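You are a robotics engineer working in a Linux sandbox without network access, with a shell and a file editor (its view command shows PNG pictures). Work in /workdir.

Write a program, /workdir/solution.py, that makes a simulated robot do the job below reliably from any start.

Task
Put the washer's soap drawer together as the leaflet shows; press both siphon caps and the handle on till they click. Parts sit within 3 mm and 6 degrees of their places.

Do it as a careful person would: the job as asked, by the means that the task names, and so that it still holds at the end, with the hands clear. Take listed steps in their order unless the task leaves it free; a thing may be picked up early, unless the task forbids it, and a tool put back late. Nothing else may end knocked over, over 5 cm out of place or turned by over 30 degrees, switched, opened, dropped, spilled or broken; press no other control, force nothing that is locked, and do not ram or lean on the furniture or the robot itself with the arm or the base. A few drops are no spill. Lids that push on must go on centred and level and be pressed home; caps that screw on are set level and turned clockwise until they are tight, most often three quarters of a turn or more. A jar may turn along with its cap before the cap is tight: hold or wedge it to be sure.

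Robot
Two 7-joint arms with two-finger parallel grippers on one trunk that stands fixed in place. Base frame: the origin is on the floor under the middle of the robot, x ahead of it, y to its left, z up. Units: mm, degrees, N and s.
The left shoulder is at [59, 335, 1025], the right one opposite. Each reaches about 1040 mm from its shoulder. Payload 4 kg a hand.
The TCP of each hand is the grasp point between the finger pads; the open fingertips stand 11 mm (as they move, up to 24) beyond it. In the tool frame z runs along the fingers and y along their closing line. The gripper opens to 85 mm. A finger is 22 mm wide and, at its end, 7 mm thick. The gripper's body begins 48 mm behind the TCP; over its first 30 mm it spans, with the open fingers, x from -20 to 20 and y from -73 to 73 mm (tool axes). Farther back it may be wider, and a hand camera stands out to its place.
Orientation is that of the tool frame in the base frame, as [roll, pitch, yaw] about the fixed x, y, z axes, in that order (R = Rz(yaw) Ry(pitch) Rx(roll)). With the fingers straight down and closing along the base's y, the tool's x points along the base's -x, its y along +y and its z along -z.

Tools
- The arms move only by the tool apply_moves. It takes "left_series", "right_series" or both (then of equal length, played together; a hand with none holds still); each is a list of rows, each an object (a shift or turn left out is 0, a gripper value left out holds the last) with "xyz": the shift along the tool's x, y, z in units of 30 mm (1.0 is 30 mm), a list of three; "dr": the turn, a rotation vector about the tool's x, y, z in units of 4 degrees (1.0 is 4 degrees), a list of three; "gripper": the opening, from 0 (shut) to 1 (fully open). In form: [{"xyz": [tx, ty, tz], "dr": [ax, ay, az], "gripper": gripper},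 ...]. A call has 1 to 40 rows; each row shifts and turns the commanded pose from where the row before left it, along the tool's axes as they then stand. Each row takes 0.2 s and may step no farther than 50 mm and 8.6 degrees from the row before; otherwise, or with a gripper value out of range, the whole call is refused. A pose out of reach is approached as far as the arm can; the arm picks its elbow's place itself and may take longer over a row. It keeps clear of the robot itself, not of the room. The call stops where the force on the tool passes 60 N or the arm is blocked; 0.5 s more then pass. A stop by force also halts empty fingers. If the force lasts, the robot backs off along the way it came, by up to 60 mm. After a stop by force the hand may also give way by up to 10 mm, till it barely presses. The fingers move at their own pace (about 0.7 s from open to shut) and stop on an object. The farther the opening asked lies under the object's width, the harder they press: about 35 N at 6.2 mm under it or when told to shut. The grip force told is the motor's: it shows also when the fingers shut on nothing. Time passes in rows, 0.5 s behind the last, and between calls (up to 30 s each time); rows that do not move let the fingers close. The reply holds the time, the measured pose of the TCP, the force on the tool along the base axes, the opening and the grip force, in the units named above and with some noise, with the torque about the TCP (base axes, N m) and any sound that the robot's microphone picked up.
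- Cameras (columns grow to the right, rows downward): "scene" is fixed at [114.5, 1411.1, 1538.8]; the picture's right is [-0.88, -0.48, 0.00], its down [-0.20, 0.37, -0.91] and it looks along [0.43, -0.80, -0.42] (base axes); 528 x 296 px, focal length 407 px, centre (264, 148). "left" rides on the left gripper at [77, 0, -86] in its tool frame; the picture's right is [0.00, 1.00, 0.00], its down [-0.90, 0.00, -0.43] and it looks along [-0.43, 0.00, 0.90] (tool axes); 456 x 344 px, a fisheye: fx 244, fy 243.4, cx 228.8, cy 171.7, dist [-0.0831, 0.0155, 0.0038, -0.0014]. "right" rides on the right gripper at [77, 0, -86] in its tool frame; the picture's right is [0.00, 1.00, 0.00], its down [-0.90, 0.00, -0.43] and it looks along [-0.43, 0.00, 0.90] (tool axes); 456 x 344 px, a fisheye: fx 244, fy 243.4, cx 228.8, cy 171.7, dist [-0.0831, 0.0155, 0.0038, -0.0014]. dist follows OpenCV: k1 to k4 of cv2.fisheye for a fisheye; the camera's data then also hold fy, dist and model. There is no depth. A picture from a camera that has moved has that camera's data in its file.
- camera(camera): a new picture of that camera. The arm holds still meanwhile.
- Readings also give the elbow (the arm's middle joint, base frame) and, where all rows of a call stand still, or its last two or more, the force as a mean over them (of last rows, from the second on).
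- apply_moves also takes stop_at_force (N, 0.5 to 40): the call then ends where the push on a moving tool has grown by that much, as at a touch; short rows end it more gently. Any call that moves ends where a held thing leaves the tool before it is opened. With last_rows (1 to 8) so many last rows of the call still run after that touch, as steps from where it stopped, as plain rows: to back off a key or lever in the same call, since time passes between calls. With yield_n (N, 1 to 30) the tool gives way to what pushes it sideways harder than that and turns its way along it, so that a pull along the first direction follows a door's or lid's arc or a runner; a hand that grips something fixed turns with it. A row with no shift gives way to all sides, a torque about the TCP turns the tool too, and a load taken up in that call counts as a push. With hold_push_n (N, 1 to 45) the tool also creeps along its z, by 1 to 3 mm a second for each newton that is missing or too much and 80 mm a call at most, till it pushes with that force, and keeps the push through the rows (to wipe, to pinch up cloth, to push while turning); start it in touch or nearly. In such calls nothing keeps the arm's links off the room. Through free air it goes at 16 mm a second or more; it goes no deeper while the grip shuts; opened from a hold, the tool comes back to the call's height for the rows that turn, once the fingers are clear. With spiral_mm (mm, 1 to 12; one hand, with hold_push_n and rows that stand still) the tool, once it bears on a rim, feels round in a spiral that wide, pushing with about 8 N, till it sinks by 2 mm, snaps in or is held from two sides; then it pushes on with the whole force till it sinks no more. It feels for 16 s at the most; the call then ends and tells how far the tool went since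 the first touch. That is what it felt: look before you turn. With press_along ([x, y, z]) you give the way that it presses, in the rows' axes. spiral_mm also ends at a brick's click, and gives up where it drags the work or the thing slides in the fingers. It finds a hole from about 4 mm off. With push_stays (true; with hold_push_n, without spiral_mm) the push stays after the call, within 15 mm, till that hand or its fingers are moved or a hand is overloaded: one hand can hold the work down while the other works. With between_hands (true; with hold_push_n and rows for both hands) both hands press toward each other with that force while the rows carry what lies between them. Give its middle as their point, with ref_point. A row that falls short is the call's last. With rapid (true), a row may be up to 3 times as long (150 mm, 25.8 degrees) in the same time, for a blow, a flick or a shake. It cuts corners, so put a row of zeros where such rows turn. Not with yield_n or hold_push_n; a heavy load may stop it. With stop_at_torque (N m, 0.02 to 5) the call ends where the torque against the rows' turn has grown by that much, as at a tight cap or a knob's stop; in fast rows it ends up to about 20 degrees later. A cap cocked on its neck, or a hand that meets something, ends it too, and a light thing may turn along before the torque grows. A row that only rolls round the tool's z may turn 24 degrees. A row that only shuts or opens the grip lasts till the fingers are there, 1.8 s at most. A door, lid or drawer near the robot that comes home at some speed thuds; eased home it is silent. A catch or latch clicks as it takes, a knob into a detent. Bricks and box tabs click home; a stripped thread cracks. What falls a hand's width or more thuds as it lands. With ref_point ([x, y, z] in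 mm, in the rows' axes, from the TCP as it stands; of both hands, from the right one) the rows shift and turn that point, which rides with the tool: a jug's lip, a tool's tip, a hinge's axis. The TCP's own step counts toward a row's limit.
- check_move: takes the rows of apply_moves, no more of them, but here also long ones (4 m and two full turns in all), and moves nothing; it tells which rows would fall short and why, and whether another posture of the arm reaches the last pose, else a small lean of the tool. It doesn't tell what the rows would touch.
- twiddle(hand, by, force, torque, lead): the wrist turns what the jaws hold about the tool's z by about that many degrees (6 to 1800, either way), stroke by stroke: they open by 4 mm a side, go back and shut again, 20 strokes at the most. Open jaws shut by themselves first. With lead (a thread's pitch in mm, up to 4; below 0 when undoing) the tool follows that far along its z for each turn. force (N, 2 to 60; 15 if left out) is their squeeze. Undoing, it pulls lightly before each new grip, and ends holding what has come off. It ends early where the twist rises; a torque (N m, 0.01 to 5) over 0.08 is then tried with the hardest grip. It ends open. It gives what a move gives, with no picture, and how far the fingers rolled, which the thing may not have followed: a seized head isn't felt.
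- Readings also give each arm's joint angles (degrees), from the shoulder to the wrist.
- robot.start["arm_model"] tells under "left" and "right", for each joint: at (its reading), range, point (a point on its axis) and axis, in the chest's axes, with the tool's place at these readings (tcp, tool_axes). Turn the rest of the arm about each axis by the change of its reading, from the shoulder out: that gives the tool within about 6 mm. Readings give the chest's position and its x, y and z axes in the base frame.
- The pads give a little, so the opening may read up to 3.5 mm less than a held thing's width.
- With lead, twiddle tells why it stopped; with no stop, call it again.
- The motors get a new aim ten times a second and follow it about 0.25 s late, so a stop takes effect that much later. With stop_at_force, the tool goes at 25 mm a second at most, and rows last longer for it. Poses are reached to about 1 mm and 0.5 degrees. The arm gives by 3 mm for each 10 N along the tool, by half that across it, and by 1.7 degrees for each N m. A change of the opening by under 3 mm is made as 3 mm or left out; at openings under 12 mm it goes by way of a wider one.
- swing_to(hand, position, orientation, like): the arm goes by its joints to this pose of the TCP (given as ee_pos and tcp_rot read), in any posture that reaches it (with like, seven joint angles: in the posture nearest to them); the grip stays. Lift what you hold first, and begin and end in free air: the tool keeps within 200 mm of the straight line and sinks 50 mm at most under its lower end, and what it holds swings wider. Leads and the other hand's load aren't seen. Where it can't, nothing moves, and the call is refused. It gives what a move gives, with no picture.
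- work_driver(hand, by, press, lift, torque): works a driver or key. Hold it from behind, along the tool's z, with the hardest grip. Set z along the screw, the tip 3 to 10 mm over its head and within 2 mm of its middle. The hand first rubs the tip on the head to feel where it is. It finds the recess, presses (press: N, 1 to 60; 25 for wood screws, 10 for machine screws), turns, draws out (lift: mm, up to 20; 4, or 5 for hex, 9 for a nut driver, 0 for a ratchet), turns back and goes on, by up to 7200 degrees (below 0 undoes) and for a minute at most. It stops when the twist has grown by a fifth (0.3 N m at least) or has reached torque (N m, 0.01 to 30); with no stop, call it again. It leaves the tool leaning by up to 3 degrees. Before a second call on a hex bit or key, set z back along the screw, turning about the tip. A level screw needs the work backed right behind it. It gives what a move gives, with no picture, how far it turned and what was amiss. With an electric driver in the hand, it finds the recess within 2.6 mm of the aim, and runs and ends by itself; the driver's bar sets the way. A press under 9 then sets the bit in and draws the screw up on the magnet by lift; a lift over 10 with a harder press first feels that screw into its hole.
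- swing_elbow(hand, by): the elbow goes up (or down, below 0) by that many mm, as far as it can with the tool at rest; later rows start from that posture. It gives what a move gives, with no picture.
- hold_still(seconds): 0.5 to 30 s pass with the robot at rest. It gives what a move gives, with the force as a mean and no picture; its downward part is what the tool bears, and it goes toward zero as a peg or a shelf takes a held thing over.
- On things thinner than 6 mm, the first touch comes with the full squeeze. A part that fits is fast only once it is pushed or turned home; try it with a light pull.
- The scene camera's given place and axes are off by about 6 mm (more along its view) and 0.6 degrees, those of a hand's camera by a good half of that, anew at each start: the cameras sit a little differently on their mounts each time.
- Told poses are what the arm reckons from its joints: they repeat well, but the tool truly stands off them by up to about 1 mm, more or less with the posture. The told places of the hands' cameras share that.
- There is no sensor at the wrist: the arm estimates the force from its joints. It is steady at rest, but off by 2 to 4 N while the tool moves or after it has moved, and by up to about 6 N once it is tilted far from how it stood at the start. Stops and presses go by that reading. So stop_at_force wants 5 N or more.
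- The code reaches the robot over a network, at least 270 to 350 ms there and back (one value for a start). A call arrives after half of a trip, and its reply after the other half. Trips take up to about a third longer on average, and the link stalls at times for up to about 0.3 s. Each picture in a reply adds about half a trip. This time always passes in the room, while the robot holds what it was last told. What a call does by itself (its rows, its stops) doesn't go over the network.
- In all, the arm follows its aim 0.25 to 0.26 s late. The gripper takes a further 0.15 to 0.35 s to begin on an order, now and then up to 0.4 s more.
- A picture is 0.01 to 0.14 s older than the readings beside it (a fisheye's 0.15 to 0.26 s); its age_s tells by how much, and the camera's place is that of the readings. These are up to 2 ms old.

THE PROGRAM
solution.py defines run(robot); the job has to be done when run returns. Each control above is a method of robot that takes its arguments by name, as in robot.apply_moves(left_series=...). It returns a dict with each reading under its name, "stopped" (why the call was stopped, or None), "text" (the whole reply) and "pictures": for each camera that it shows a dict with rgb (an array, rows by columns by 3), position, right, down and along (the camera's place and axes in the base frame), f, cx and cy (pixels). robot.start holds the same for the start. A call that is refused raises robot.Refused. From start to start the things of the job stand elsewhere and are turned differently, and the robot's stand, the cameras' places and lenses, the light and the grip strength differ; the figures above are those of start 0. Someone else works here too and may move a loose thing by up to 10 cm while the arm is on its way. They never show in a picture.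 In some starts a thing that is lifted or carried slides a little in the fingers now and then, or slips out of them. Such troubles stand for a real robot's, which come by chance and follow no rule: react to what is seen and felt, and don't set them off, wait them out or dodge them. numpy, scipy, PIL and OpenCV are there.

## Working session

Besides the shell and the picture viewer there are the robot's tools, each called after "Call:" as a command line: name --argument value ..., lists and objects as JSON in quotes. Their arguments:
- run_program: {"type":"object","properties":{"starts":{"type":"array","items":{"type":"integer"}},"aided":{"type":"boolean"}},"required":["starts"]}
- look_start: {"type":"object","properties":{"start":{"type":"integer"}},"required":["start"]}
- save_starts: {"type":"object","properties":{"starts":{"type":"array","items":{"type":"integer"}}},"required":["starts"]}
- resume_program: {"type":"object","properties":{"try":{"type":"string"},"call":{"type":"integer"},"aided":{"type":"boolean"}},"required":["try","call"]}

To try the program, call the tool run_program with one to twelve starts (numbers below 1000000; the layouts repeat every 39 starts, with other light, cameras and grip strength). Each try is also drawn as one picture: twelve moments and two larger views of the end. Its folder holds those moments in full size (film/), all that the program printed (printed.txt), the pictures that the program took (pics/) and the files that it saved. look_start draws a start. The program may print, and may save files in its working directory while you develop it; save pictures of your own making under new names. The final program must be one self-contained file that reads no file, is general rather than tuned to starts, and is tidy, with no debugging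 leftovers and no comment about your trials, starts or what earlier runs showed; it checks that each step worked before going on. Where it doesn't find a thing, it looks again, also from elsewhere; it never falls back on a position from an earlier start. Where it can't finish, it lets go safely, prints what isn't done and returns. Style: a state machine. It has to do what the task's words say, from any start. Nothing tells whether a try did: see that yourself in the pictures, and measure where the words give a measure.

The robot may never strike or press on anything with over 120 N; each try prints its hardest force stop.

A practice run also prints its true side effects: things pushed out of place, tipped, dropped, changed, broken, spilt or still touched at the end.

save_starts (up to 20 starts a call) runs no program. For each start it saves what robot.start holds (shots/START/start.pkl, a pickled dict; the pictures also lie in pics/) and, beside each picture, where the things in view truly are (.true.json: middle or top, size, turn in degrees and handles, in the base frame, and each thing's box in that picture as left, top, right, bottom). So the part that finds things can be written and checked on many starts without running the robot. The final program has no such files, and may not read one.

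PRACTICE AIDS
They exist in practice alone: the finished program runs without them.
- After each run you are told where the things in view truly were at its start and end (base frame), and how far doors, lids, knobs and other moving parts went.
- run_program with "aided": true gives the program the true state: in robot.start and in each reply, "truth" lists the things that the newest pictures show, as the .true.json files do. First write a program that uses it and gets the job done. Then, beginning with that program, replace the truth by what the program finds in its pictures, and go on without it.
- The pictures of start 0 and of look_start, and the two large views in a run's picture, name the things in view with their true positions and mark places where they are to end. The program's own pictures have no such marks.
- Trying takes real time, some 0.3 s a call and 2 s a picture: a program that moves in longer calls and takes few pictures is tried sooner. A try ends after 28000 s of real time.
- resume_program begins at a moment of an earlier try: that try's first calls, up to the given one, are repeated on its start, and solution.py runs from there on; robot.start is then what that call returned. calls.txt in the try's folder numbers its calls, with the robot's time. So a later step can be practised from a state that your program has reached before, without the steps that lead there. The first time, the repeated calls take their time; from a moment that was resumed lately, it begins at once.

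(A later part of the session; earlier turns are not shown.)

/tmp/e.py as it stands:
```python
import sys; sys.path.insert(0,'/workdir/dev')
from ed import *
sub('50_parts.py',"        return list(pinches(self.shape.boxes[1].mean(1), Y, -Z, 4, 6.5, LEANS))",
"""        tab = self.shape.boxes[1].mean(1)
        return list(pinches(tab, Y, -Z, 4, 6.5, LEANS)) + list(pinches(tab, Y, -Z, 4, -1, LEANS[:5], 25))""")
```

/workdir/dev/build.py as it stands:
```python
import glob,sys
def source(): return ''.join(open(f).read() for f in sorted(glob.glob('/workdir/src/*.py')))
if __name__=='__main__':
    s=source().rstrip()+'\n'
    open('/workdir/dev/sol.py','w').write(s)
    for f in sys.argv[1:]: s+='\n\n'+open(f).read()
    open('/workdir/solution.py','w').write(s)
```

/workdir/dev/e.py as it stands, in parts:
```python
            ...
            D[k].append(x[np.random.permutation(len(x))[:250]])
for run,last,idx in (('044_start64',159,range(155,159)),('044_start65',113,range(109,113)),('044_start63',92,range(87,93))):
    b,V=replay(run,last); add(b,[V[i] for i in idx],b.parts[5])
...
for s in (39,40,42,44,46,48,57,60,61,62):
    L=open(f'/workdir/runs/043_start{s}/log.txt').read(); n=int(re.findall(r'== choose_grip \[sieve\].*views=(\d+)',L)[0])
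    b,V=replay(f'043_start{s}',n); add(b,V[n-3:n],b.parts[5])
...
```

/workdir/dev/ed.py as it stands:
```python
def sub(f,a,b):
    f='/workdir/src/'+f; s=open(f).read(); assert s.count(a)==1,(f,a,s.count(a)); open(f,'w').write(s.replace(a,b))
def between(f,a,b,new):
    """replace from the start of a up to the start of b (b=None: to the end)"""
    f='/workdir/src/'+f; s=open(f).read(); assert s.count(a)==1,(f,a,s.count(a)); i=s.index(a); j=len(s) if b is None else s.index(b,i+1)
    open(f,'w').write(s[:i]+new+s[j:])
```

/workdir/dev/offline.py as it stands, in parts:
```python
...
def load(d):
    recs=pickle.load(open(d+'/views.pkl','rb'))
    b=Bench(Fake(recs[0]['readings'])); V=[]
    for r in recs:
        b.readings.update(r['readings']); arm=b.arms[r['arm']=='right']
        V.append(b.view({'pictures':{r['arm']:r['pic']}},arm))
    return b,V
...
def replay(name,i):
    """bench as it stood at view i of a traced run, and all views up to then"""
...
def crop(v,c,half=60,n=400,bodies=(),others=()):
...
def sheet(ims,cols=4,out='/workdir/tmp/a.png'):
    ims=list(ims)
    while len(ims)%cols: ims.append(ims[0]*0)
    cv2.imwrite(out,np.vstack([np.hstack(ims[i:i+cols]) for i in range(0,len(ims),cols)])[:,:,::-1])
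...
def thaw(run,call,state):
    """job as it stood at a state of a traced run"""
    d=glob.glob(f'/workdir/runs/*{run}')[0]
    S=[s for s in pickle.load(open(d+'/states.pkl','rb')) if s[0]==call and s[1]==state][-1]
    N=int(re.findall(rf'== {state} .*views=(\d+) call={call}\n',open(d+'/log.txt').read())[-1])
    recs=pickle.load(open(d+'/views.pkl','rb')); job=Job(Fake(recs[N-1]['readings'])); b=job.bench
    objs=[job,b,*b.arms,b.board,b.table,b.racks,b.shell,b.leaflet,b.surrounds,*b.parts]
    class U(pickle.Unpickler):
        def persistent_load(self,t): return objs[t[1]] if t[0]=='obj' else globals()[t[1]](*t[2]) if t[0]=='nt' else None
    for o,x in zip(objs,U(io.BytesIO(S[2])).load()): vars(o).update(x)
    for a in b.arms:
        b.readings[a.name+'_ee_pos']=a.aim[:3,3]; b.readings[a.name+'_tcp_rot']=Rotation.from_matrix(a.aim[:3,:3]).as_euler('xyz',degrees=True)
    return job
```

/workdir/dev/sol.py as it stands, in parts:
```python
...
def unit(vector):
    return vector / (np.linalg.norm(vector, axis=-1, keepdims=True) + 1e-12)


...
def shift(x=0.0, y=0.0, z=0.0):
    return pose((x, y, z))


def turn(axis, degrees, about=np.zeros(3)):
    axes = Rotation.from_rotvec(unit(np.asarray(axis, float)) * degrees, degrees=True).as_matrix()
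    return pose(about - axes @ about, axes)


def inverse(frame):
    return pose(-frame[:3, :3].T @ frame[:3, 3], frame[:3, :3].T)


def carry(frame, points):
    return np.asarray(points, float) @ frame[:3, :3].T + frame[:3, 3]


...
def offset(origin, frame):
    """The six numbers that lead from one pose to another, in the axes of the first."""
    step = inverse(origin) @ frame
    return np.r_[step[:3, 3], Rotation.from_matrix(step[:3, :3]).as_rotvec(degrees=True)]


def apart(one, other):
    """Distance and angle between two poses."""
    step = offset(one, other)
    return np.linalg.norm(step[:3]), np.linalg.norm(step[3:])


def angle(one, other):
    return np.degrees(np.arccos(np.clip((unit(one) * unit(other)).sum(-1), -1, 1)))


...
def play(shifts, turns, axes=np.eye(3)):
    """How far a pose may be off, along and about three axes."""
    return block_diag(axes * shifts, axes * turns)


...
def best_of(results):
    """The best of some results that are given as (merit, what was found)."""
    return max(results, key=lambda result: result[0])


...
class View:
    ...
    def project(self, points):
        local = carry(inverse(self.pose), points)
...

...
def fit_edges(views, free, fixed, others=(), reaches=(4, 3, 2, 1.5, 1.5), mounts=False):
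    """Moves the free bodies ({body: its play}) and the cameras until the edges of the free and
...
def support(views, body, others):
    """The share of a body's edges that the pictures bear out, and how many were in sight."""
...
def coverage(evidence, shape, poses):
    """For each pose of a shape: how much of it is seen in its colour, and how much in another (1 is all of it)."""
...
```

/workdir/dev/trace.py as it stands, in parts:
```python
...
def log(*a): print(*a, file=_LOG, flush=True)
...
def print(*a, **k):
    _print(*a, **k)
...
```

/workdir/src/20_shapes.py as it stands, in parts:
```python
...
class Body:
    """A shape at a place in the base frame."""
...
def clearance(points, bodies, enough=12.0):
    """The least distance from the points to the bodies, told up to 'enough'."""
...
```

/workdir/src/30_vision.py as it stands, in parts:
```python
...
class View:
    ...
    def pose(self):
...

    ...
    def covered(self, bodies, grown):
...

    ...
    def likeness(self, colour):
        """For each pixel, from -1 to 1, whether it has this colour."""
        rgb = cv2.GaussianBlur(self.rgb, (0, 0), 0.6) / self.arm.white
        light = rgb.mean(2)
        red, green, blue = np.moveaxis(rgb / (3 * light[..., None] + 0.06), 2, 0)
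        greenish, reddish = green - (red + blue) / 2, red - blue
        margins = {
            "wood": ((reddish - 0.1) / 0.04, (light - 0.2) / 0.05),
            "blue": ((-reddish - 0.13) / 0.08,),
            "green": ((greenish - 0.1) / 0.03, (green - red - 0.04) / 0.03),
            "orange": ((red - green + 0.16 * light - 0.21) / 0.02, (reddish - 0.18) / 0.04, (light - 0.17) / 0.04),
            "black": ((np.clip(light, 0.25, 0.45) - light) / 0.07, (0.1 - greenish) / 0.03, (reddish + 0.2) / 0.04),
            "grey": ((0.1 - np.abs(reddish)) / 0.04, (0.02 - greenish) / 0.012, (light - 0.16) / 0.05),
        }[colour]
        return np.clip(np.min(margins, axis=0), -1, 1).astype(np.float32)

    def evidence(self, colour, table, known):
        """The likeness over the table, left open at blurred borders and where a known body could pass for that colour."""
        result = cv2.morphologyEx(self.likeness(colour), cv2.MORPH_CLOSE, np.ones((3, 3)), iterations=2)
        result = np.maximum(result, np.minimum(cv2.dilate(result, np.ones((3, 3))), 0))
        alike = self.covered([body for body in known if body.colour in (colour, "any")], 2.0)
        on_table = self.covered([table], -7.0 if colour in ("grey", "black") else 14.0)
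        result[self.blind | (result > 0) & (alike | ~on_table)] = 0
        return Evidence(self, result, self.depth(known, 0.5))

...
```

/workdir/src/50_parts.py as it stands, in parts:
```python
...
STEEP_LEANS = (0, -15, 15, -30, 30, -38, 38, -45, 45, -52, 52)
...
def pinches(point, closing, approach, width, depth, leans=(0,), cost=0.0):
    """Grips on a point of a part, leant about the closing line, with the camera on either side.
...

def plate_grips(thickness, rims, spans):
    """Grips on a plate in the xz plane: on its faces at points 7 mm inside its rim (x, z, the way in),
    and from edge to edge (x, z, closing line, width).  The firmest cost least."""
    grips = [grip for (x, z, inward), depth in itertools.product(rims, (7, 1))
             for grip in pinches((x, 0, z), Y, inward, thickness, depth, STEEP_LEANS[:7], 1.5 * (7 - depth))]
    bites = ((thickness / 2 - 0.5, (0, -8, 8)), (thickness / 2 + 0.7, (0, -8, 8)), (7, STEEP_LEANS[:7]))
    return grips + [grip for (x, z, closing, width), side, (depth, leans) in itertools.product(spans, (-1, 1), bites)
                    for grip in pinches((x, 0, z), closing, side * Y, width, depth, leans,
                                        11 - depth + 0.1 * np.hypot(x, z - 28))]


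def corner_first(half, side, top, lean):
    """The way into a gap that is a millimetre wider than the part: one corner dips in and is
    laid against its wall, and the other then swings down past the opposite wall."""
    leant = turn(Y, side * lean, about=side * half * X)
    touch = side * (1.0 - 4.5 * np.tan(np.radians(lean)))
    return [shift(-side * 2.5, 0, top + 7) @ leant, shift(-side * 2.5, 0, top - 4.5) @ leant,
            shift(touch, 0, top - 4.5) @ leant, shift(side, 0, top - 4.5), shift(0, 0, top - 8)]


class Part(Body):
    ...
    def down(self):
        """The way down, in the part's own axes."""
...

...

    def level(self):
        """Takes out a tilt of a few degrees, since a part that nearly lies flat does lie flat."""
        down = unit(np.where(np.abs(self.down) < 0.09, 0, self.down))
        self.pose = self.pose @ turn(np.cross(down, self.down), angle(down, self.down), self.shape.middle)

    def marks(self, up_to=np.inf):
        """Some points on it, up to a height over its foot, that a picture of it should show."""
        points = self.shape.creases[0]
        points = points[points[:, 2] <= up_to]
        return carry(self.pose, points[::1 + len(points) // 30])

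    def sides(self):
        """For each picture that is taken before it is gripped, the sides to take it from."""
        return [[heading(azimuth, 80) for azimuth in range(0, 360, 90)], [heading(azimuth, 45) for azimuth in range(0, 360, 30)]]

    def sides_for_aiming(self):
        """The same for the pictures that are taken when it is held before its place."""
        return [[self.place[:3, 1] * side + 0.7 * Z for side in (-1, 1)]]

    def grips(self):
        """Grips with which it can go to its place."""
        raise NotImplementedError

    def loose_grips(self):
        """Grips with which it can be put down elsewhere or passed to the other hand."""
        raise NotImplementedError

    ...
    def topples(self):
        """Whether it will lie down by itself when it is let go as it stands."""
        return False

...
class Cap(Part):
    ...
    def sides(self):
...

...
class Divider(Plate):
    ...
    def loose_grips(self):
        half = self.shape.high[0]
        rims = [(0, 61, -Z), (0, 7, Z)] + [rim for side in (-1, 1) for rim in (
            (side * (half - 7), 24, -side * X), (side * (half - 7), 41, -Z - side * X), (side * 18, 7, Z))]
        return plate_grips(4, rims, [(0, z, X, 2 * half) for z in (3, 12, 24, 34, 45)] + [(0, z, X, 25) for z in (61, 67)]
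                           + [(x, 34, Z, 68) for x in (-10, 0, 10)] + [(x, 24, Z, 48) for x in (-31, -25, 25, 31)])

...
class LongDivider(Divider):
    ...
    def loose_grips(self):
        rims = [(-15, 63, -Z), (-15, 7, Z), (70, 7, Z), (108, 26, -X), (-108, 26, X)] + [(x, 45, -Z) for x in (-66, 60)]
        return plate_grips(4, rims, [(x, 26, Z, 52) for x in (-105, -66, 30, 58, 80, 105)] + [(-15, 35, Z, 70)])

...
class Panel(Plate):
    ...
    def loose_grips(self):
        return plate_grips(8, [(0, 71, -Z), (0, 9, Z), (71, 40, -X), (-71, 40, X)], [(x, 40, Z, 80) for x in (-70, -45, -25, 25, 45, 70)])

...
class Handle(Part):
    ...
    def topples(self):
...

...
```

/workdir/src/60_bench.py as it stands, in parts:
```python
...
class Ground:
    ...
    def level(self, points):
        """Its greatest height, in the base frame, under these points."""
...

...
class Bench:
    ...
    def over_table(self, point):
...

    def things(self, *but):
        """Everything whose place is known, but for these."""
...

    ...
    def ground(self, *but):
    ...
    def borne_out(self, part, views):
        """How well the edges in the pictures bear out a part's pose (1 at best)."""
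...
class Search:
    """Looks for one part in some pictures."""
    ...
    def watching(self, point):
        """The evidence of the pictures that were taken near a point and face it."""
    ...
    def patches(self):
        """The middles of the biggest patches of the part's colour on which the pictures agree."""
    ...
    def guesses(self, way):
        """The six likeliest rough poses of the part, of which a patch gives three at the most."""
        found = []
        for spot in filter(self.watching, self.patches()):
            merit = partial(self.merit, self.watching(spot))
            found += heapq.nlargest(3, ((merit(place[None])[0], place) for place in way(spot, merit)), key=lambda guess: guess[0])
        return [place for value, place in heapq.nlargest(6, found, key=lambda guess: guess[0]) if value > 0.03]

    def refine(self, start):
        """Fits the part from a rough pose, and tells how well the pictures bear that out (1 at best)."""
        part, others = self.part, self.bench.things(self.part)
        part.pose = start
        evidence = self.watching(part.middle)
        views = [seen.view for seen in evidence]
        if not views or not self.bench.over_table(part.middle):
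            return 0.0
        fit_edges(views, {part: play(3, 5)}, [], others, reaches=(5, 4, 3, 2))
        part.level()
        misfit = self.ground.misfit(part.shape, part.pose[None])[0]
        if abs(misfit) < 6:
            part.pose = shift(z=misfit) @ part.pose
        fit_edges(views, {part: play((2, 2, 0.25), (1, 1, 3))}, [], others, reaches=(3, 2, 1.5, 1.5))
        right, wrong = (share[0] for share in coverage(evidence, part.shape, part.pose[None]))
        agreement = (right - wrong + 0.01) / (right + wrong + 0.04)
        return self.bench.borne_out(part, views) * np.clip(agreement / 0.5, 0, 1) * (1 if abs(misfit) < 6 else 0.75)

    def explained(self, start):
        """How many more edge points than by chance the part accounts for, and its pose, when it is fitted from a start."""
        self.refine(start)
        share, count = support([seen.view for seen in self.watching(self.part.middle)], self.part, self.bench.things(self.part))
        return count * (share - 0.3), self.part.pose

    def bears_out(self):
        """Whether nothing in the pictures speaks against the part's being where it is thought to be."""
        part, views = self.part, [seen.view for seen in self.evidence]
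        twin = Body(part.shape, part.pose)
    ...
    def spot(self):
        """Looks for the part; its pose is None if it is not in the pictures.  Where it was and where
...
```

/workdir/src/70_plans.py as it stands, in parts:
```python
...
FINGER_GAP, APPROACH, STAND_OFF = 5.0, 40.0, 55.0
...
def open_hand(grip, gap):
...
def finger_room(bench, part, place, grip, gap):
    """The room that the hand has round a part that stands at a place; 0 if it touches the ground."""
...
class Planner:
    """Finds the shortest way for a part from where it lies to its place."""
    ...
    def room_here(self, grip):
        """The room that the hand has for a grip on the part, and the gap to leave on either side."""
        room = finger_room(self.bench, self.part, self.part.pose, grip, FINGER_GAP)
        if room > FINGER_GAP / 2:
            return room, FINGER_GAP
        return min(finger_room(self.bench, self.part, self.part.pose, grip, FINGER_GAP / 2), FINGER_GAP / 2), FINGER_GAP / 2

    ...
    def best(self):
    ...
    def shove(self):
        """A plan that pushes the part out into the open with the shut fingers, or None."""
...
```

View /workdir/tmp/a.png

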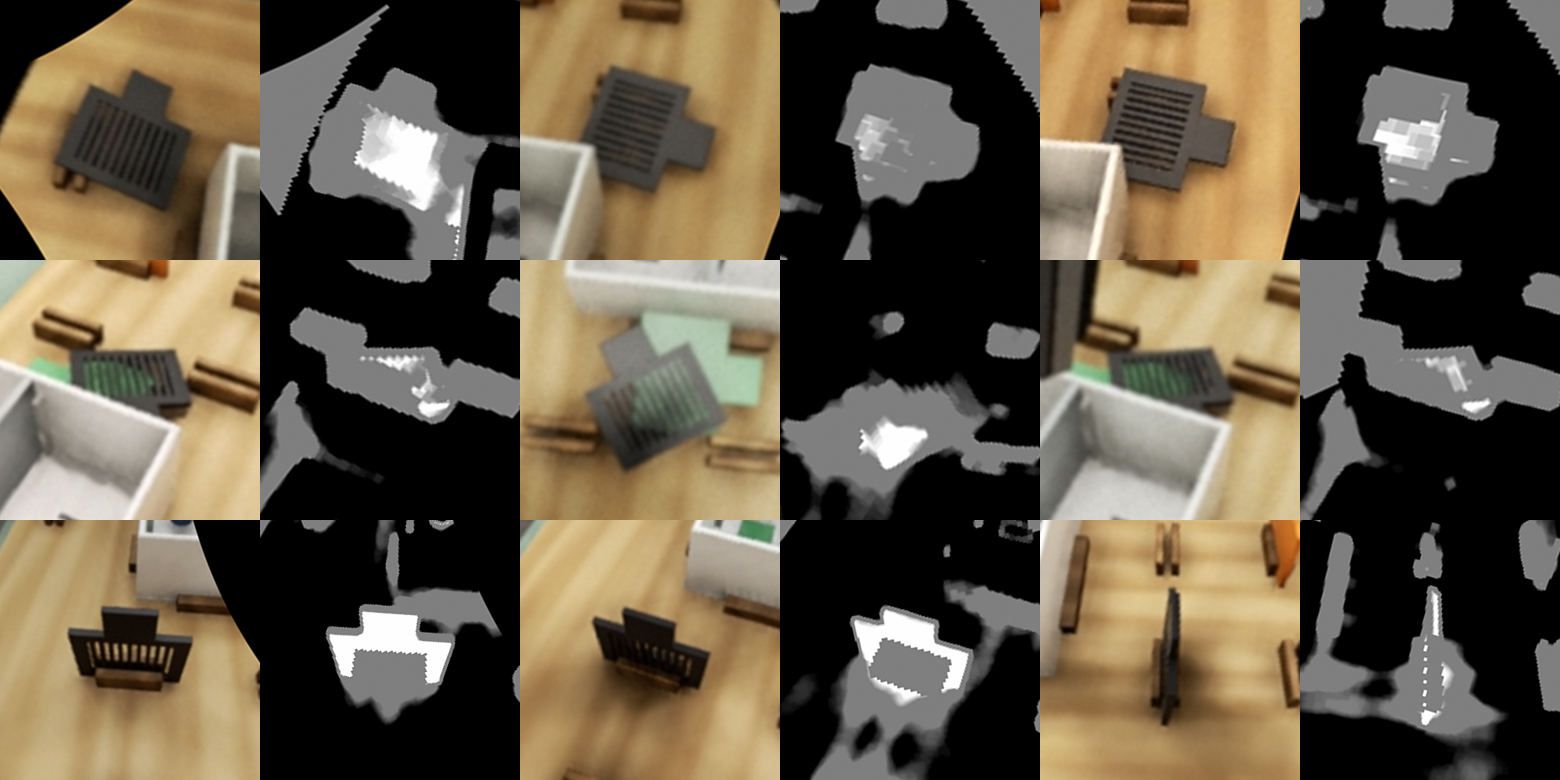

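```bash
cd /workdir/dev; export OMP_NUM_THREADS=1 OPENBLAS_NUM_THREADS=1; sed -i "s/('044_start64',159,range(155,159)),/('044_start64',165,range(155,165)),/" e.py; python3 e.py && echo ok
```

```text
ok
```

View /workdir/tmp/a.png

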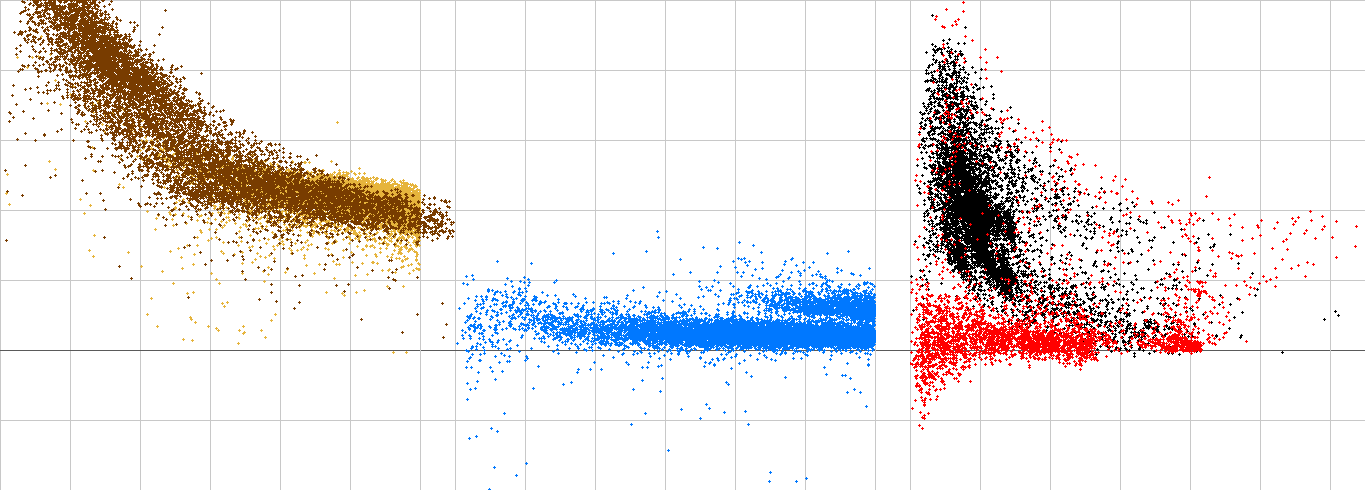

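```bash
cd /workdir/dev; export OMP_NUM_THREADS=1 OPENBLAS_NUM_THREADS=1; cat > t_sieve.py <<'E'
from offline import *
def tr(run,idx,b):
    recs=pickle.load(open(glob.glob(f'/workdir/runs/*{run}')[0]+'/views.pkl','rb'))
    return np.array([t['centre'] for i in idx for t in recs[i]['readings']['truth'] if 'sieve' in t['name']][-1],float)
for run,idx in (('044_start64',range(141,145)),('044_start64',range(145,155)),('044_start82',range(117,121)),('044_start82',range(121,131)),('044_start78',range(116,120)),('044_start65',range(109,113)),('044_start63',range(87,91)),('044_start67',range(116,120)),('044_start80',range(103,107))):
    b,V=replay(run,idx[-1]); p=b.parts[5]; S=Search(b,p,[V[i] for i in idx]); t0=time.time(); r=S.spot()
    print(run,idx,r,(p.middle-tr(run,idx,b)).round(1) if r else '',round(S.refine(p.pose),2) if r else '',p.down.round(2) if r else '',round(time.time()-t0),flush=True)
out=[]
for s in (39,40,42,44,46,48,57,60,61,62):
    L=open(f'/workdir/runs/043_start{s}/log.txt').read(); n=int(re.findall(r'== choose_grip \[sieve\].*views=(\d+)',L)[0])
    b,V=replay(f'043_start{s}',n); p=b.parts[5]; P=p.pose
    out.append((round(Search(b,p,V[n-1:n]).refine(P),2),Search(b,p,V[n:n+1]).bears_out(),))
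    b,V=replay(f'043_start{s}',12); p=b.parts[5]; out[-1]+=(round(Search(b,p,V[2:12]).refine(b.board.pose@p.rack),2),)
print([(float(a),bool(b),float(c)) for a,b,c in out])
E
python3 t_sieve.py > ../tmp/o1.txt & sleep 3; cat > e1.py <<'E'
import sys; sys.path.insert(0,'/workdir/dev')
from ed import *
sub('30_vision.py','greenish, reddish = green - (red + blue) / 2, red - blue','greenish, reddish, dusk = green - (red + blue) / 2, red - blue, np.maximum(0.2 - light, 0)')
sub('30_vision.py','''"black": ((np.clip(light, 0.25, 0.45) - light) / 0.07, (0.1 - greenish) / 0.03, (reddish + 0.2) / 0.04),''',
'''"black": ((0.12 + 2 * dusk - np.abs(reddish)) / 0.04, (0.02 + dusk - greenish) / 0.012, (0.52 - light) / 0.07),''')
sub('30_vision.py','''        on_table = self.covered(''','''        if colour == "black":  # grey in the shade is as dark as black in the light
            alike |= self.covered([body for body in known if body.colour == "grey"], 2.0) & (self.likeness("grey") > 0.9)
        on_table = self.covered(''')
E
python3 e1.py; python3 t_sieve.py > ../tmp/o2.txt; wait; cat ../tmp/o1.txt; echo; cat ../tmp/o2.txt
```

```text
044_start64 range(141, 145) False    14
044_start64 range(145, 155) True [ 1.9  1.1 -0. ] 0.76 [0.26 0.96 0.05] 22
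044_start82 range(117, 121) False    12
044_start82 range(121, 131) False    17
044_start78 range(116, 120) True [ 42.1 125.5   7.3] 0.4 [-0.65 -0.65  0.4 ] 11
044_start65 range(109, 113) True [ 0.3 -1.2  0.4] 0.74 [-0.01 -0.96  0.27] 14
044_start63 range(87, 91) True [-0.4 -0.3  0.5] 0.73 [ 0.52 -0.79  0.33] 14
044_start67 range(116, 120) True [ 0.4 -2.2 -0.9] 0.36 [-0.  0. -1.] 11
044_start80 range(103, 107) True [-0.1 -1.3 -0.7] 0.49 [ 0.01  0.02 -1.  ] 14
[(0.88, True, 0.88), (0.8, True, 0.89), (0.87, True, 0.92), (0.88, True, 0.9), (0.88, True, 0.84), (0.82, True, 0.91), (0.89, True, 0.94), (0.79, True, 0.81), (0.88, True, 0.92), (0.88, True, 0.82)]

044_start64 range(141, 145) True [-0.   1.3 -0.5] 0.76 [-0.26 -0.96  0.05] 5
044_start64 range(145, 155) True [ 0.1  1.5 -0.2] 0.76 [-0.26 -0.96  0.05] 8
044_start82 range(117, 121) False    13
044_start82 range(121, 131) False    20
044_start78 range(116, 120) True [-94.8 306.1 -13.2] 0.82 [-0.29  0.93 -0.22] 6
044_start65 range(109, 113) True [ 0.1 -0.3 -0.6] 0.81 [-0.    0.97  0.23] 5
044_start63 range(87, 91) True [-0.4 -0.3  0.5] 0.73 [ 0.52 -0.79  0.33] 14
044_start67 range(116, 120) True [ 0.4 -2.2 -0.9] 0.37 [-0.01  0.   -1.  ] 11
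044_start80 range(103, 107) True [-0.3  0.3 -0. ] 0.71 [-0.   -0.06 -1.  ] 8
[(0.88, True, 0.88), (0.8, True, 0.89), (0.87, True, 0.92), (0.88, True, 0.9), (0.88, True, 0.84), (0.82, True, 0.91), (0.89, True, 0.94), (0.79, True, 0.81), (0.88, True, 0.92), (0.88, True, 0.82)]
```

```bash
cd /workdir/dev; export OMP_NUM_THREADS=1 OPENBLAS_NUM_THREADS=1; grep -n "DROP sieve" -A12 ../runs/044_start78/log.txt | grep -v "==" | cut -c1-170; cat > e.py <<'E'
from offline import *
ims=[]
b,V=replay('044_start78',119); p=b.parts[5]; W=V[116:120]; S=Search(b,p,W); S.spot(); Q=p.pose
print([ (support([v],p,b.things(p))) for v in W], coverage(S.watching(p.middle),p.shape,Q[None]), len(S.watching(p.middle)))
ims+=[crop(v,p.middle,80,330,[p],b.things(p)) for v in W]
print(S.refine(b.board.pose@p.rack),offset(b.board.pose@p.rack,p.pose))
ims+=[crop(v,p.middle,60,330,[p],b.things(p)) for v in W]
b,V=replay('044_start67',119); p=b.parts[5]; W=V[116:120]; S=Search(b,p,W);print(S.refine(b.board.pose@p.rack),offset(b.board.pose@p.rack,p.pose))
ims+=[crop(v,p.middle,60,330,[p],b.things(p)) for v in W]
sheet(ims,4)
E
python3 e.py
```

```text
425:## DROP sieve 8 13 [73.3, -123.7, 122.1]
426-!! aim: the sieve was let fall
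430-  spot sieve False [73.3, -123.7, 80.7]  [0.0] [102.1, 24.1, 50.4] [127]
432-  spot sieve True [-29.2, -148.1, 30.3] [-0.95, 0.31, -0.0] [0.06, 0.06, 0.76, 0.76, 0.76, 0.76, 0.44, 0.76] [-0.4, -0.2, 0.0] [127, 128, 129, 130]
435-  spot sieve True [-29.1, -147.8, 30.5] [-0.95, 0.31, 0.0] [0.73] [-0.4, 0.1, 0.2] [131, 132]
[(np.float64(0.8513513513513513), 148), (0.0, 0), (0.0, 0), (np.float64(0.6875), 96)] (array([0.4151306]), array([0.00776615])) 1
0.4660831509846827 [0.12626396 0.36004503 0.00340392 1.37157582 0.17091029 2.10348126]
0.36415094339622645 [ 1.82955415 -0.20955817  0.16447806 -0.2522814  -0.35725528  1.16102072]
```

View /workdir/tmp/a.png

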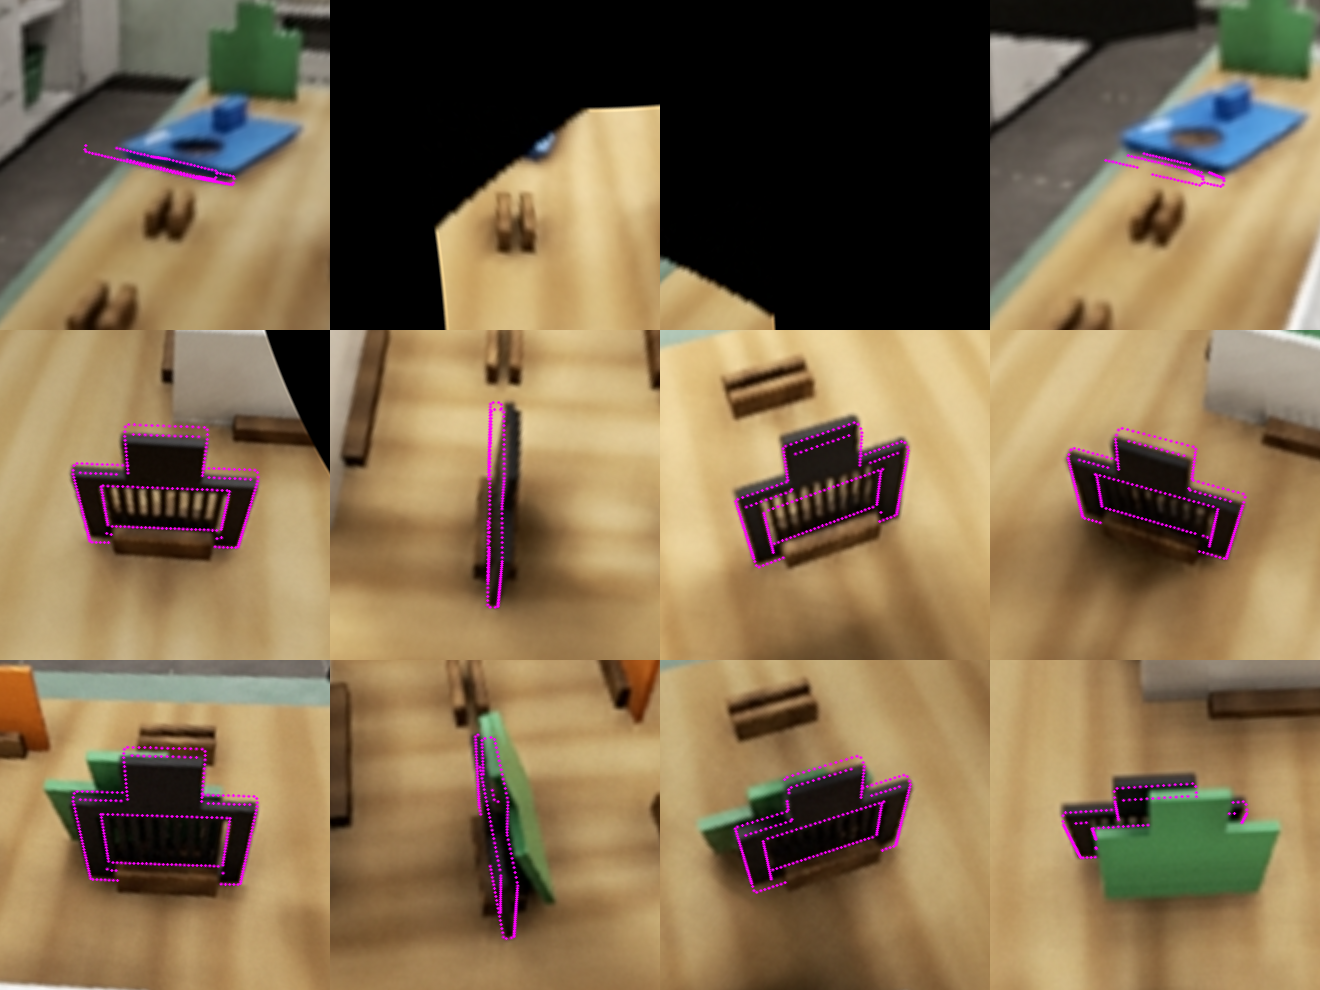

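```bash
cd /workdir/dev; export OMP_NUM_THREADS=1 OPENBLAS_NUM_THREADS=1; cat > e1.py <<'E'
import sys; sys.path.insert(0,'/workdir/dev')
from ed import *
between('60_bench.py','    def refine(self, start):','    def explained(','''    def refine(self, start):
        """Fits the part from a rough pose, and tells how well the pictures bear that out (1 at best).
        A tilt of a few degrees is only believed if the part does not fit without it."""
        part = self.part
        part.pose = start
        evidence = self.watching(part.middle)
        if not evidence or not self.bench.over_table(part.middle):
            return 0.0
        fit_edges([seen.view for seen in evidence], {part: play(3, 5)}, [], self.bench.things(part), reaches=(5, 4, 3, 2))
        tilted, found = part.pose, [self.at_rest(evidence, part.levelled())]
        if found[0][0] < 0.75 and apart(tilted, found[0][1])[1] > 1.5:
            merit, place = self.at_rest(evidence, tilted)
            found.append((merit - 0.05, place))
        merit, part.pose = best_of(found)
        return merit

    def at_rest(self, evidence, start):
        """The merit and the pose of the part when it is set on what is under it and fitted closely."""
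        part, views = self.part, [seen.view for seen in evidence]
        misfit = self.ground.misfit(part.shape, start[None])[0]
        part.pose = shift(z=misfit * (abs(misfit) < 6)) @ start
        fit_edges(views, {part: play((2, 2, 0.25), (1, 1, 3))}, [], self.bench.things(part), reaches=(3, 2, 1.5, 1.5))
        right, wrong = (share[0] for share in coverage(evidence, part.shape, part.pose[None]))
        agreement = np.clip((right - wrong + 0.01) / (right + wrong + 0.04) / 0.5, 0, 1)
        return self.bench.borne_out(part, views) * agreement * (1 if abs(misfit) < 6 else 0.75), part.pose

''')
between('50_parts.py','    def level(self):','    def marks(','''    def levelled(self):
        """Its pose without a tilt of a few degrees, since a part that nearly lies flat mostly does lie flat."""
        down = unit(np.where(np.abs(self.down) < 0.09, 0, self.down))
        return self.pose @ turn(np.cross(down, self.down), angle(down, self.down), self.shape.middle)

''')
sub('60_bench.py','for spot in filter(self.watching, self.patches()):','for spot in [spot for spot in self.patches() if len(self.watching(spot)) > 1]:')
E
python3 e1.py; python3 t_sieve.py
```

```text
044_start64 range(141, 145) True [-0.   1.3 -0.5] 0.76 [-0.26 -0.96  0.05] 5
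044_start64 range(145, 155) True [ 0.1  1.5 -0.2] 0.76 [-0.26 -0.96  0.05] 8
044_start82 range(117, 121) False    14
044_start82 range(121, 131) False    20
044_start78 range(116, 120) True [-88.7 305.  -13.6] 0.84 [ 0.32 -0.91 -0.24] 6
044_start65 range(109, 113) True [ 0.1 -0.3 -0.6] 0.81 [-0.   -0.97  0.23] 6
044_start63 range(87, 91) True [-0.4 -0.3  0.5] 0.73 [ 0.52 -0.79  0.33] 14
044_start67 range(116, 120) True [ 0.4 -2.2 -0.9] 0.36 [-0.01  0.   -1.  ] 11
044_start80 range(103, 107) True [-0.3  0.3 -0. ] 0.71 [-0.   -0.06 -1.  ] 7
[(0.88, True, 0.88), (0.8, True, 0.89), (0.87, True, 0.92), (0.88, True, 0.9), (0.88, True, 0.84), (0.82, True, 0.91), (0.89, True, 0.94), (0.79, True, 0.81), (0.88, True, 0.92), (0.88, True, 0.82)]
```

```bash
cd /workdir/dev; export OMP_NUM_THREADS=1 OPENBLAS_NUM_THREADS=1; cat > e.py <<'E'
from offline import *
b,V=replay('044_start78',119); p=b.parts[5]; W=V[116:120]; S=Search(b,p,W); R=b.board.pose@p.rack
for reaches in ((5,4,3,2),(7,6,5,4,3,2),(9,7,5,4,3,2)):
  for a in (0,-4,4):
    p.pose=R@turn(X,a); fit_edges(W,{p:play(3,5)},[],b.things(p),reaches=reaches); print(reaches,a,offset(R,p.pose).round(1),support(W,p,b.things(p)),round(S.at_rest(S.evidence,p.pose)[0],2))
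print([carry(inverse(b.board.pose),s).round().tolist()+[len(S.watching(s))] for s in S.patches()])
E
python3 e.py
```

```text
(5, 4, 3, 2) 0 [ 0.1  0.7 -0.   2.2  0.   1.9] (np.float64(0.5127919911012235), 899) 0.5
(5, 4, 3, 2) -4 [ 0.   0.6 -2.6 -2.8  0.5 -0.7] (np.float64(0.4695121951219512), 820) 0.28
(5, 4, 3, 2) 4 [ 0.1  0.5 -0.1  4.9 -0.  -0.3] (np.float64(0.7537634408602151), 930) 0.75
(7, 6, 5, 4, 3, 2) 0 [ 0.1  1.6 -0.1  5.1 -0.  -0.2] (np.float64(0.7610722610722611), 858) 0.75
(7, 6, 5, 4, 3, 2) -4 [-0.2  1.7 -0.6  2.7  0.5 -2.5] (np.float64(0.5028768699654775), 869) 0.49
(7, 6, 5, 4, 3, 2) 4 [ 0.1  0.9 -0.1  5.  -0.  -0.1] (np.float64(0.695364238410596), 906) 0.75
(9, 7, 5, 4, 3, 2) 0 [ 0.2  1.8 -0.1  5.3 -0.  -0.2] (np.float64(0.7523364485981309), 856) 0.75
(9, 7, 5, 4, 3, 2) -4 [ 0.1  2.4 -0.1  5.3 -0.1 -0.3] (np.float64(0.7237762237762237), 858) 0.76
(9, 7, 5, 4, 3, 2) 4 [ 0.1  0.5 -0.1  4.9 -0.  -0.3] (np.float64(0.7526881720430108), 930) 0.75
[[-27.0, -209.0, 35.0, 4], [-103.0, 119.0, 14.0, 0], [37.0, -77.0, 35.0, 1], [-87.0, 75.0, 35.0, 2]]
```

```bash
cd /workdir/dev; export OMP_NUM_THREADS=1 OPENBLAS_NUM_THREADS=1; cat > t_conf.py <<'E'
"""re-runs every 'find' of some traced runs: merit and error against the truth"""
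from offline import *
rows=[]
for d in sorted(glob.glob('/workdir/runs/'+sys.argv[1])):
    L=open(d+'/log.txt').read(); recs=pickle.load(open(d+'/views.pkl','rb'))
    for name,t,idx in re.findall(r'== find \[(.*?)\] t=(\d+).*\n(?:   .*\n)*  spot .* True .* \[([\d, ]+)\]\n',L):
        idx=[int(i) for i in idx.split(',')]; b,V=replay(d.split('/')[-1],idx[-1])
        T=[np.array(x['centre'],float) for x in recs[idx[-1]]['readings']['truth'] if name in x['name']]
        P=[p for p in b.parts if p.name==name and not p.fitted and p.pose is not None]
        if not T or not P: continue
        eye=V[idx[0]]; p=min(P,key=lambda p:np.linalg.norm(eye.project(p.middle)-eye.centre))
        m=Search(b,p,[V[i] for i in idx]).refine(p.pose); rows.append((name,m,min(np.linalg.norm(p.middle-c) for c in T)))
for n in sorted({r[0] for r in rows}):
    x=np.array([r[1:] for r in rows if r[0]==n]); print(f'{n:15} {len(x):3} merit min {x[:,0].min():.2f} med {np.median(x[:,0]):.2f}  err med {np.median(x[:,1]):.2f} max {x[:,1].max():.2f}')
E
python3 t_conf.py '043_start4*' > ../tmp/o1.txt & sleep 3; cat > e1.py <<'E'
import sys; sys.path.insert(0,'/workdir/dev')
from ed import *
sub('60_bench.py','self.bench.things(part), reaches=(5, 4, 3, 2))\n        tilted','self.bench.things(part), reaches=(7, 6, 5, 4, 3, 2))\n        tilted')
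E
python3 e1.py; python3 t_conf.py '043_start4*' > ../tmp/o2.txt; wait; cat ../tmp/o1.txt; echo; cat ../tmp/o2.txt; python3 t_sieve.py
```

```text
front panel       5 merit min 0.88 med 0.94  err med 0.88 max 1.48
gel flap          5 merit min 0.94 med 0.99  err med 1.53 max 1.76
handle            8 merit min 0.71 med 0.78  err med 0.77 max 1.21
long divider      5 merit min 0.88 med 0.90  err med 0.93 max 1.12
short divider    10 merit min 0.97 med 0.97  err med 1.30 max 1.73
sieve             5 merit min 0.80 med 0.87  err med 0.87 max 1.37
siphon cap       24 merit min 0.86 med 0.93  err med 0.85 max 2.04
softener cover    5 merit min 0.73 med 0.80  err med 0.51 max 1.34

front panel       5 merit min 0.88 med 0.94  err med 0.89 max 1.48
gel flap          5 merit min 0.95 med 0.99  err med 1.53 max 1.76
handle            8 merit min 0.57 med 0.78  err med 0.78 max 1.73
long divider      5 merit min 0.89 med 0.90  err med 0.93 max 1.12
short divider    10 merit min 0.96 med 0.97  err med 1.29 max 1.74
sieve             5 merit min 0.80 med 0.87  err med 0.87 max 1.37
siphon cap       24 merit min 0.86 med 0.93  err med 0.85 max 2.04
softener cover    5 merit min 0.70 med 0.82  err med 0.51 max 2.05
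044_start64 range(141, 145) True [-0.1  1.3 -0.5] 0.76 [-0.26 -0.96  0.05] 5
044_start64 range(145, 155) True [ 0.1  1.5 -0.2] 0.76 [-0.26 -0.96  0.05] 9
044_start82 range(117, 121) False    14
044_start82 range(121, 131) False    19
044_start78 range(116, 120) True [-0.1  1.5 -0.4] 0.75 [-0.   -0.09 -1.  ] 1
044_start65 range(109, 113) True [ 0.1 -0.3 -0.6] 0.81 [-0.    0.97  0.23] 6
044_start63 range(87, 91) True [-0.4 -0.3  0.5] 0.73 [-0.52  0.79  0.33] 14
044_start67 range(116, 120) True [ 0.2 -1.3 -4.6] 0.58 [ 0.   -0.07 -1.  ] 10
044_start80 range(103, 107) True [-0.3  0.2 -0. ] 0.71 [-0.   -0.06 -1.  ] 9
[(0.88, True, 0.89), (0.8, True, 0.89), (0.88, True, 0.92), (0.88, True, 0.9), (0.88, True, 0.84), (0.82, True, 0.91), (0.89, True, 0.94), (0.79, True, 0.82), (0.88, True, 0.92), (0.89, True, 0.82)]
```

```bash
cd /workdir/dev; export OMP_NUM_THREADS=1 OPENBLAS_NUM_THREADS=1; cat > e1.py <<'E'
import sys; sys.path.insert(0,'/workdir/dev')
from ed import *
between('60_bench.py','        fit_edges([seen.view for seen in evidence], {part: play(3, 5)}','        merit, part.pose = best_of(found)','''        views, others = [seen.view for seen in evidence], self.bench.things(part)
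        fit_edges(views, {part: play(3, 5)}, [], others, reaches=(5, 4, 3, 2))
        found = [self.at_rest(evidence, part.levelled())]
        if 0.2 < found[0][0] < 0.7:
            part.pose = start
            fit_edges(views, {part: play(3, 5)}, [], others, reaches=(7, 6, 5, 4, 3, 2))
            found.append(self.at_rest(evidence, part.pose))
''')
E
python3 e1.py; python3 t_conf.py '043_start4*' > ../tmp/o2.txt & python3 t_sieve.py; wait; cat ../tmp/o2.txt
```

```text
044_start64 range(141, 145) True [-0.   1.3 -0.5] 0.76 [-0.26 -0.96  0.05] 9
044_start64 range(145, 155) True [ 0.1  1.5 -0.2] 0.76 [-0.26 -0.96  0.05] 9
044_start82 range(117, 121) False    19
044_start82 range(121, 131) False    24
044_start78 range(116, 120) True [-0.1  1.5 -0.4] 0.75 [-0.   -0.09 -1.  ] 1
044_start65 range(109, 113) True [ 0.1 -0.3 -0.6] 0.81 [-0.    0.97  0.23] 6
044_start63 range(87, 91) True [-0.4 -0.3  0.5] 0.73 [ 0.52 -0.79  0.33] 16
044_start67 range(116, 120) True [ 0.4 -0.5 -0.3] 0.58 [-0.    0.07 -1.  ] 12
044_start80 range(103, 107) True [-0.3  0.  -0.3] 0.71 [ 0.    0.06 -1.  ] 1
[(0.88, True, 0.88), (0.8, True, 0.89), (0.87, True, 0.92), (0.88, True, 0.9), (0.88, True, 0.84), (0.82, True, 0.91), (0.89, True, 0.94), (0.79, True, 0.81), (0.88, True, 0.92), (0.88, True, 0.82)]
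front panel       5 merit min 0.88 med 0.94  err med 0.88 max 1.48
gel flap          5 merit min 0.94 med 0.99  err med 1.53 max 1.76
handle            8 merit min 0.71 med 0.78  err med 0.77 max 1.21
long divider      5 merit min 0.88 med 0.90  err med 0.93 max 1.12
short divider    10 merit min 0.97 med 0.97  err med 1.30 max 1.73
sieve             5 merit min 0.80 med 0.87  err med 0.87 max 1.37
siphon cap       24 merit min 0.86 med 0.93  err med 0.85 max 2.04
softener cover    5 merit min 0.73 med 0.80  err med 0.51 max 1.34
```

```bash
cd /workdir/dev; export OMP_NUM_THREADS=1 OPENBLAS_NUM_THREADS=1; cat > t_cases.py <<'E'
"""planner on the poses that real drops gave"""
from offline import *
import importlib,t_drop
CASES=[('044_start63',490),('044_start64',481),('044_start64',541),('044_start64',607),('044_start64',1081),('044_start66',565),('044_start78',437),('044_start79',582),('044_start80',468),('044_start80',677),('044_start82',535),('044_start82',568),('044_start84',570),('043_start58',None),('044_start67',462)]
def case(i):
    run,call=CASES[i]; L=open(f'/workdir/runs/{run}/log.txt').read()
    if call is None: call=int(re.findall(r'== choose_grip .*call=(\d+)\n!! choose_grip',L)[0])
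    job=thaw(run,call,'choose_grip'); return job.bench,job.part
def chain(b,p,n=5):
    out=[]
    for _ in range(n):
        t0=time.time()
        for b.unrest,tag in ((1,''),(3,'DARING ')):
            pl=Planner(b,p).best() or Planner(b,p).shove()
            if pl: break
        if pl is None: out.append(f'NO PLAN {time.time()-t0:.0f}s'); break
        t=p.pose@pl.grip.hold; u=pl.place@pl.grip.hold
        out.append(f"{tag}{pl.arm.name[0]} w{pl.grip.width:.0f} c{pl.grip.cost:.0f} t{angle(t[:3,2],-Z):.0f}/{angle(u[:3,2],-Z):.0f} r{finger_room(b,p,p.pose,pl.grip,pl.gap):.1f} {time.time()-t0:.0f}s"+(" pass" if pl.onward else ''))
        p.pose=pl.place
        if pl.final or p.topples() or pl.onward: break
    return ' > '.join(out)
if __name__=='__main__':
    for i in map(int,sys.argv[1:]):
        b,p=case(i); print(i,p.name,carry(inverse(b.shell.pose),p.middle).round(),'tab',p.pose[:3,2].round(2),chain(b,p),flush=True)
E
sed -i '/importlib/d' t_cases.py; cat > e1.py <<'E'
import sys; sys.path.insert(0,'/workdir/dev')
from ed import *
between('50_parts.py','def plate_grips(','def corner_first(','')
sub('50_parts.py','''    def sides(self):
        return [[self.pose[:3, 1] * side + 1.4 * Z for side in (-1, 1)]] if self.down[2] < -0.98 else super().sides()
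''','''    def sides(self):
        return [[self.pose[:3, 1] * side + 1.4 * Z for side in (-1, 1)]] if self.down[2] < -0.98 else super().sides()

    def face_grips(self, thickness, rims):
        """Grips on its faces, at points 7 mm inside its rim (x, z, the way in)."""
        return [grip for (x, z, inward), depth in itertools.product(rims, (7, 1))
                for grip in pinches((x, 0, z), Y, inward, thickness, depth, STEEP_LEANS[:7], 1.5 * (7 - depth))]

    def edge_grips(self, thickness, spans):
        """Grips from above on two of its edges (x, z, closing line, width); the firmest cost least."""
        bites = ((thickness / 2 - 0.5, (0, -8, 8)), (thickness / 2 + 0.7, (0, -8, 8)), (7, STEEP_LEANS[:7]), (13, STEEP_LEANS[:7]))
        return [grip for (x, z, closing, width), (depth, leans) in itertools.product(spans, bites) if abs(self.down @ closing) < 0.8
                for grip in pinches((x, 0, z), closing, self.down - closing * (self.down @ closing), width, depth, leans,
                                    13 - depth + 0.1 * np.hypot(x, z - 28))]
''')
sub('50_parts.py','''        return plate_grips(4, rims, [(0, z, X, 2 * half) for z in (3, 12, 24, 34, 45)] + [(0, z, X, 25) for z in (61, 67)]
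                           + [(x, 34, Z, 68) for x in (-10, 0, 10)] + [(x, 24, Z, 48) for x in (-31, -25, 25, 31)])''',
'''        spans = ([(0, z, X, 2 * half) for z in (3, 12, 24, 34, 45)] + [(0, z, X, 25) for z in (56, 61, 64, 67)]
                 + [(x, 34, Z, 68) for x in (-10, 0, 10)] + [(x, 24, Z, 48) for x in (-31, -25, 25, 31)])
        return self.face_grips(4, rims) + self.edge_grips(4, spans)''')
sub('50_parts.py','''        return plate_grips(4, rims, [(x, 26, Z, 52) for x in (-105, -66, 30, 58, 80, 105)] + [(-15, 35, Z, 70)])''',
'''        spans = [(x, 26, Z, 52) for x in (-105, -66, 30, 58, 80, 105)] + [(-15, 35, Z, 70)]
        return self.face_grips(4, rims) + self.edge_grips(4, spans)''')
sub('50_parts.py','''        return plate_grips(8, [(0, 71, -Z), (0, 9, Z), (71, 40, -X), (-71, 40, X)], [(x, 40, Z, 80) for x in (-70, -45, -25, 25, 45, 70)])''',
'''        return (self.face_grips(8, [(0, 71, -Z), (0, 9, Z), (71, 40, -X), (-71, 40, X)])
                + self.edge_grips(8, [(x, 40, Z, 80) for x in (-70, -45, -25, 25, 45, 70)]))''')
sub('70_plans.py','''        room = finger_room(self.bench, self.part, self.part.pose, grip, FINGER_GAP)
        if room''','''        if grip.width and clearance(carry(grip.hold, open_hand(grip, FINGER_GAP / 2).hull), [Body(self.part.shape, np.eye(4))], 1) < 0.5:
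            return 0.0, 0.0
        room = finger_room(self.bench, self.part, self.part.pose, grip, FINGER_GAP)
        if room''')
E
python3 e1.py; (timeout 550 python3 t_cases.py 0 2 4 6 8 10 12 14 > ../tmp/o1.txt 2>&1 &  timeout 550 python3 t_cases.py 1 3 5 7 9 11 13 > ../tmp/o2.txt 2>&1; wait); cat ../tmp/o1.txt ../tmp/o2.txt | sort -n
```

```text
0 sieve [ 29. -57.  27.] tab [-0.46  0.82 -0.33] NO PLAN 38s
1 short divider [ 33. -71.  28.] tab [-0.72  0.16  0.68] NO PLAN 35s
2 short divider [   3. -139.   29.] tab [0.98 0.22 0.  ] r w48 c16 t8/45 r0.9 6s pass
3 short divider [ -14. -153.   11.] tab [0.98 0.18 0.12] l w68 c12 t7/9 r5.7 10s > l w63 c11 t0/43 r8.0 1s pass
4 gel flap [35. -5. 18.] tab [ 0.93 -0.    0.38] NO PLAN 39s
5 gel flap [ 33. -41.   8.] tab [-0.  1. -0.] NO PLAN 52s
6 short divider [-34. -76.   7.] tab [0.01 1.   0.  ] NO PLAN 37s
7 short divider [-31. -66.  25.] tab [ 0.82 -0.04  0.57] NO PLAN 30s
8 short divider [ -12. -154.   10.] tab [0.96 0.29 0.02] r w68 c14 t8/2 r1.3 11s > r w63 c11 t0/38 r8.0 1s pass
9 gel flap [ 39. -44.  31.] tab [0.55 0.37 0.75] NO PLAN 10s
10 short divider [   6. -133.   29.] tab [ 1.    0.08 -0.  ] r w48 c15 t8/53 r2.7 5s pass
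11 short divider [  -5. -139.   28.] tab [ 0.97  0.22 -0.  ] NO PLAN 22s
12 gel flap [34. 82. 19.] tab [-0.92 -0.    0.4 ] NO PLAN 30s
13 gel flap [ -23. -165.    2.] tab [-0.98  0.19 -0.01] r w68 c13 t8/9 r5.3 8s > r w48 c14 t8/44 r8.0 1s pass
14 short divider [ -57. -202.   32.] tab [0.02 0.36 0.93] r w4 c26 t23/10 r3.1 0s
```

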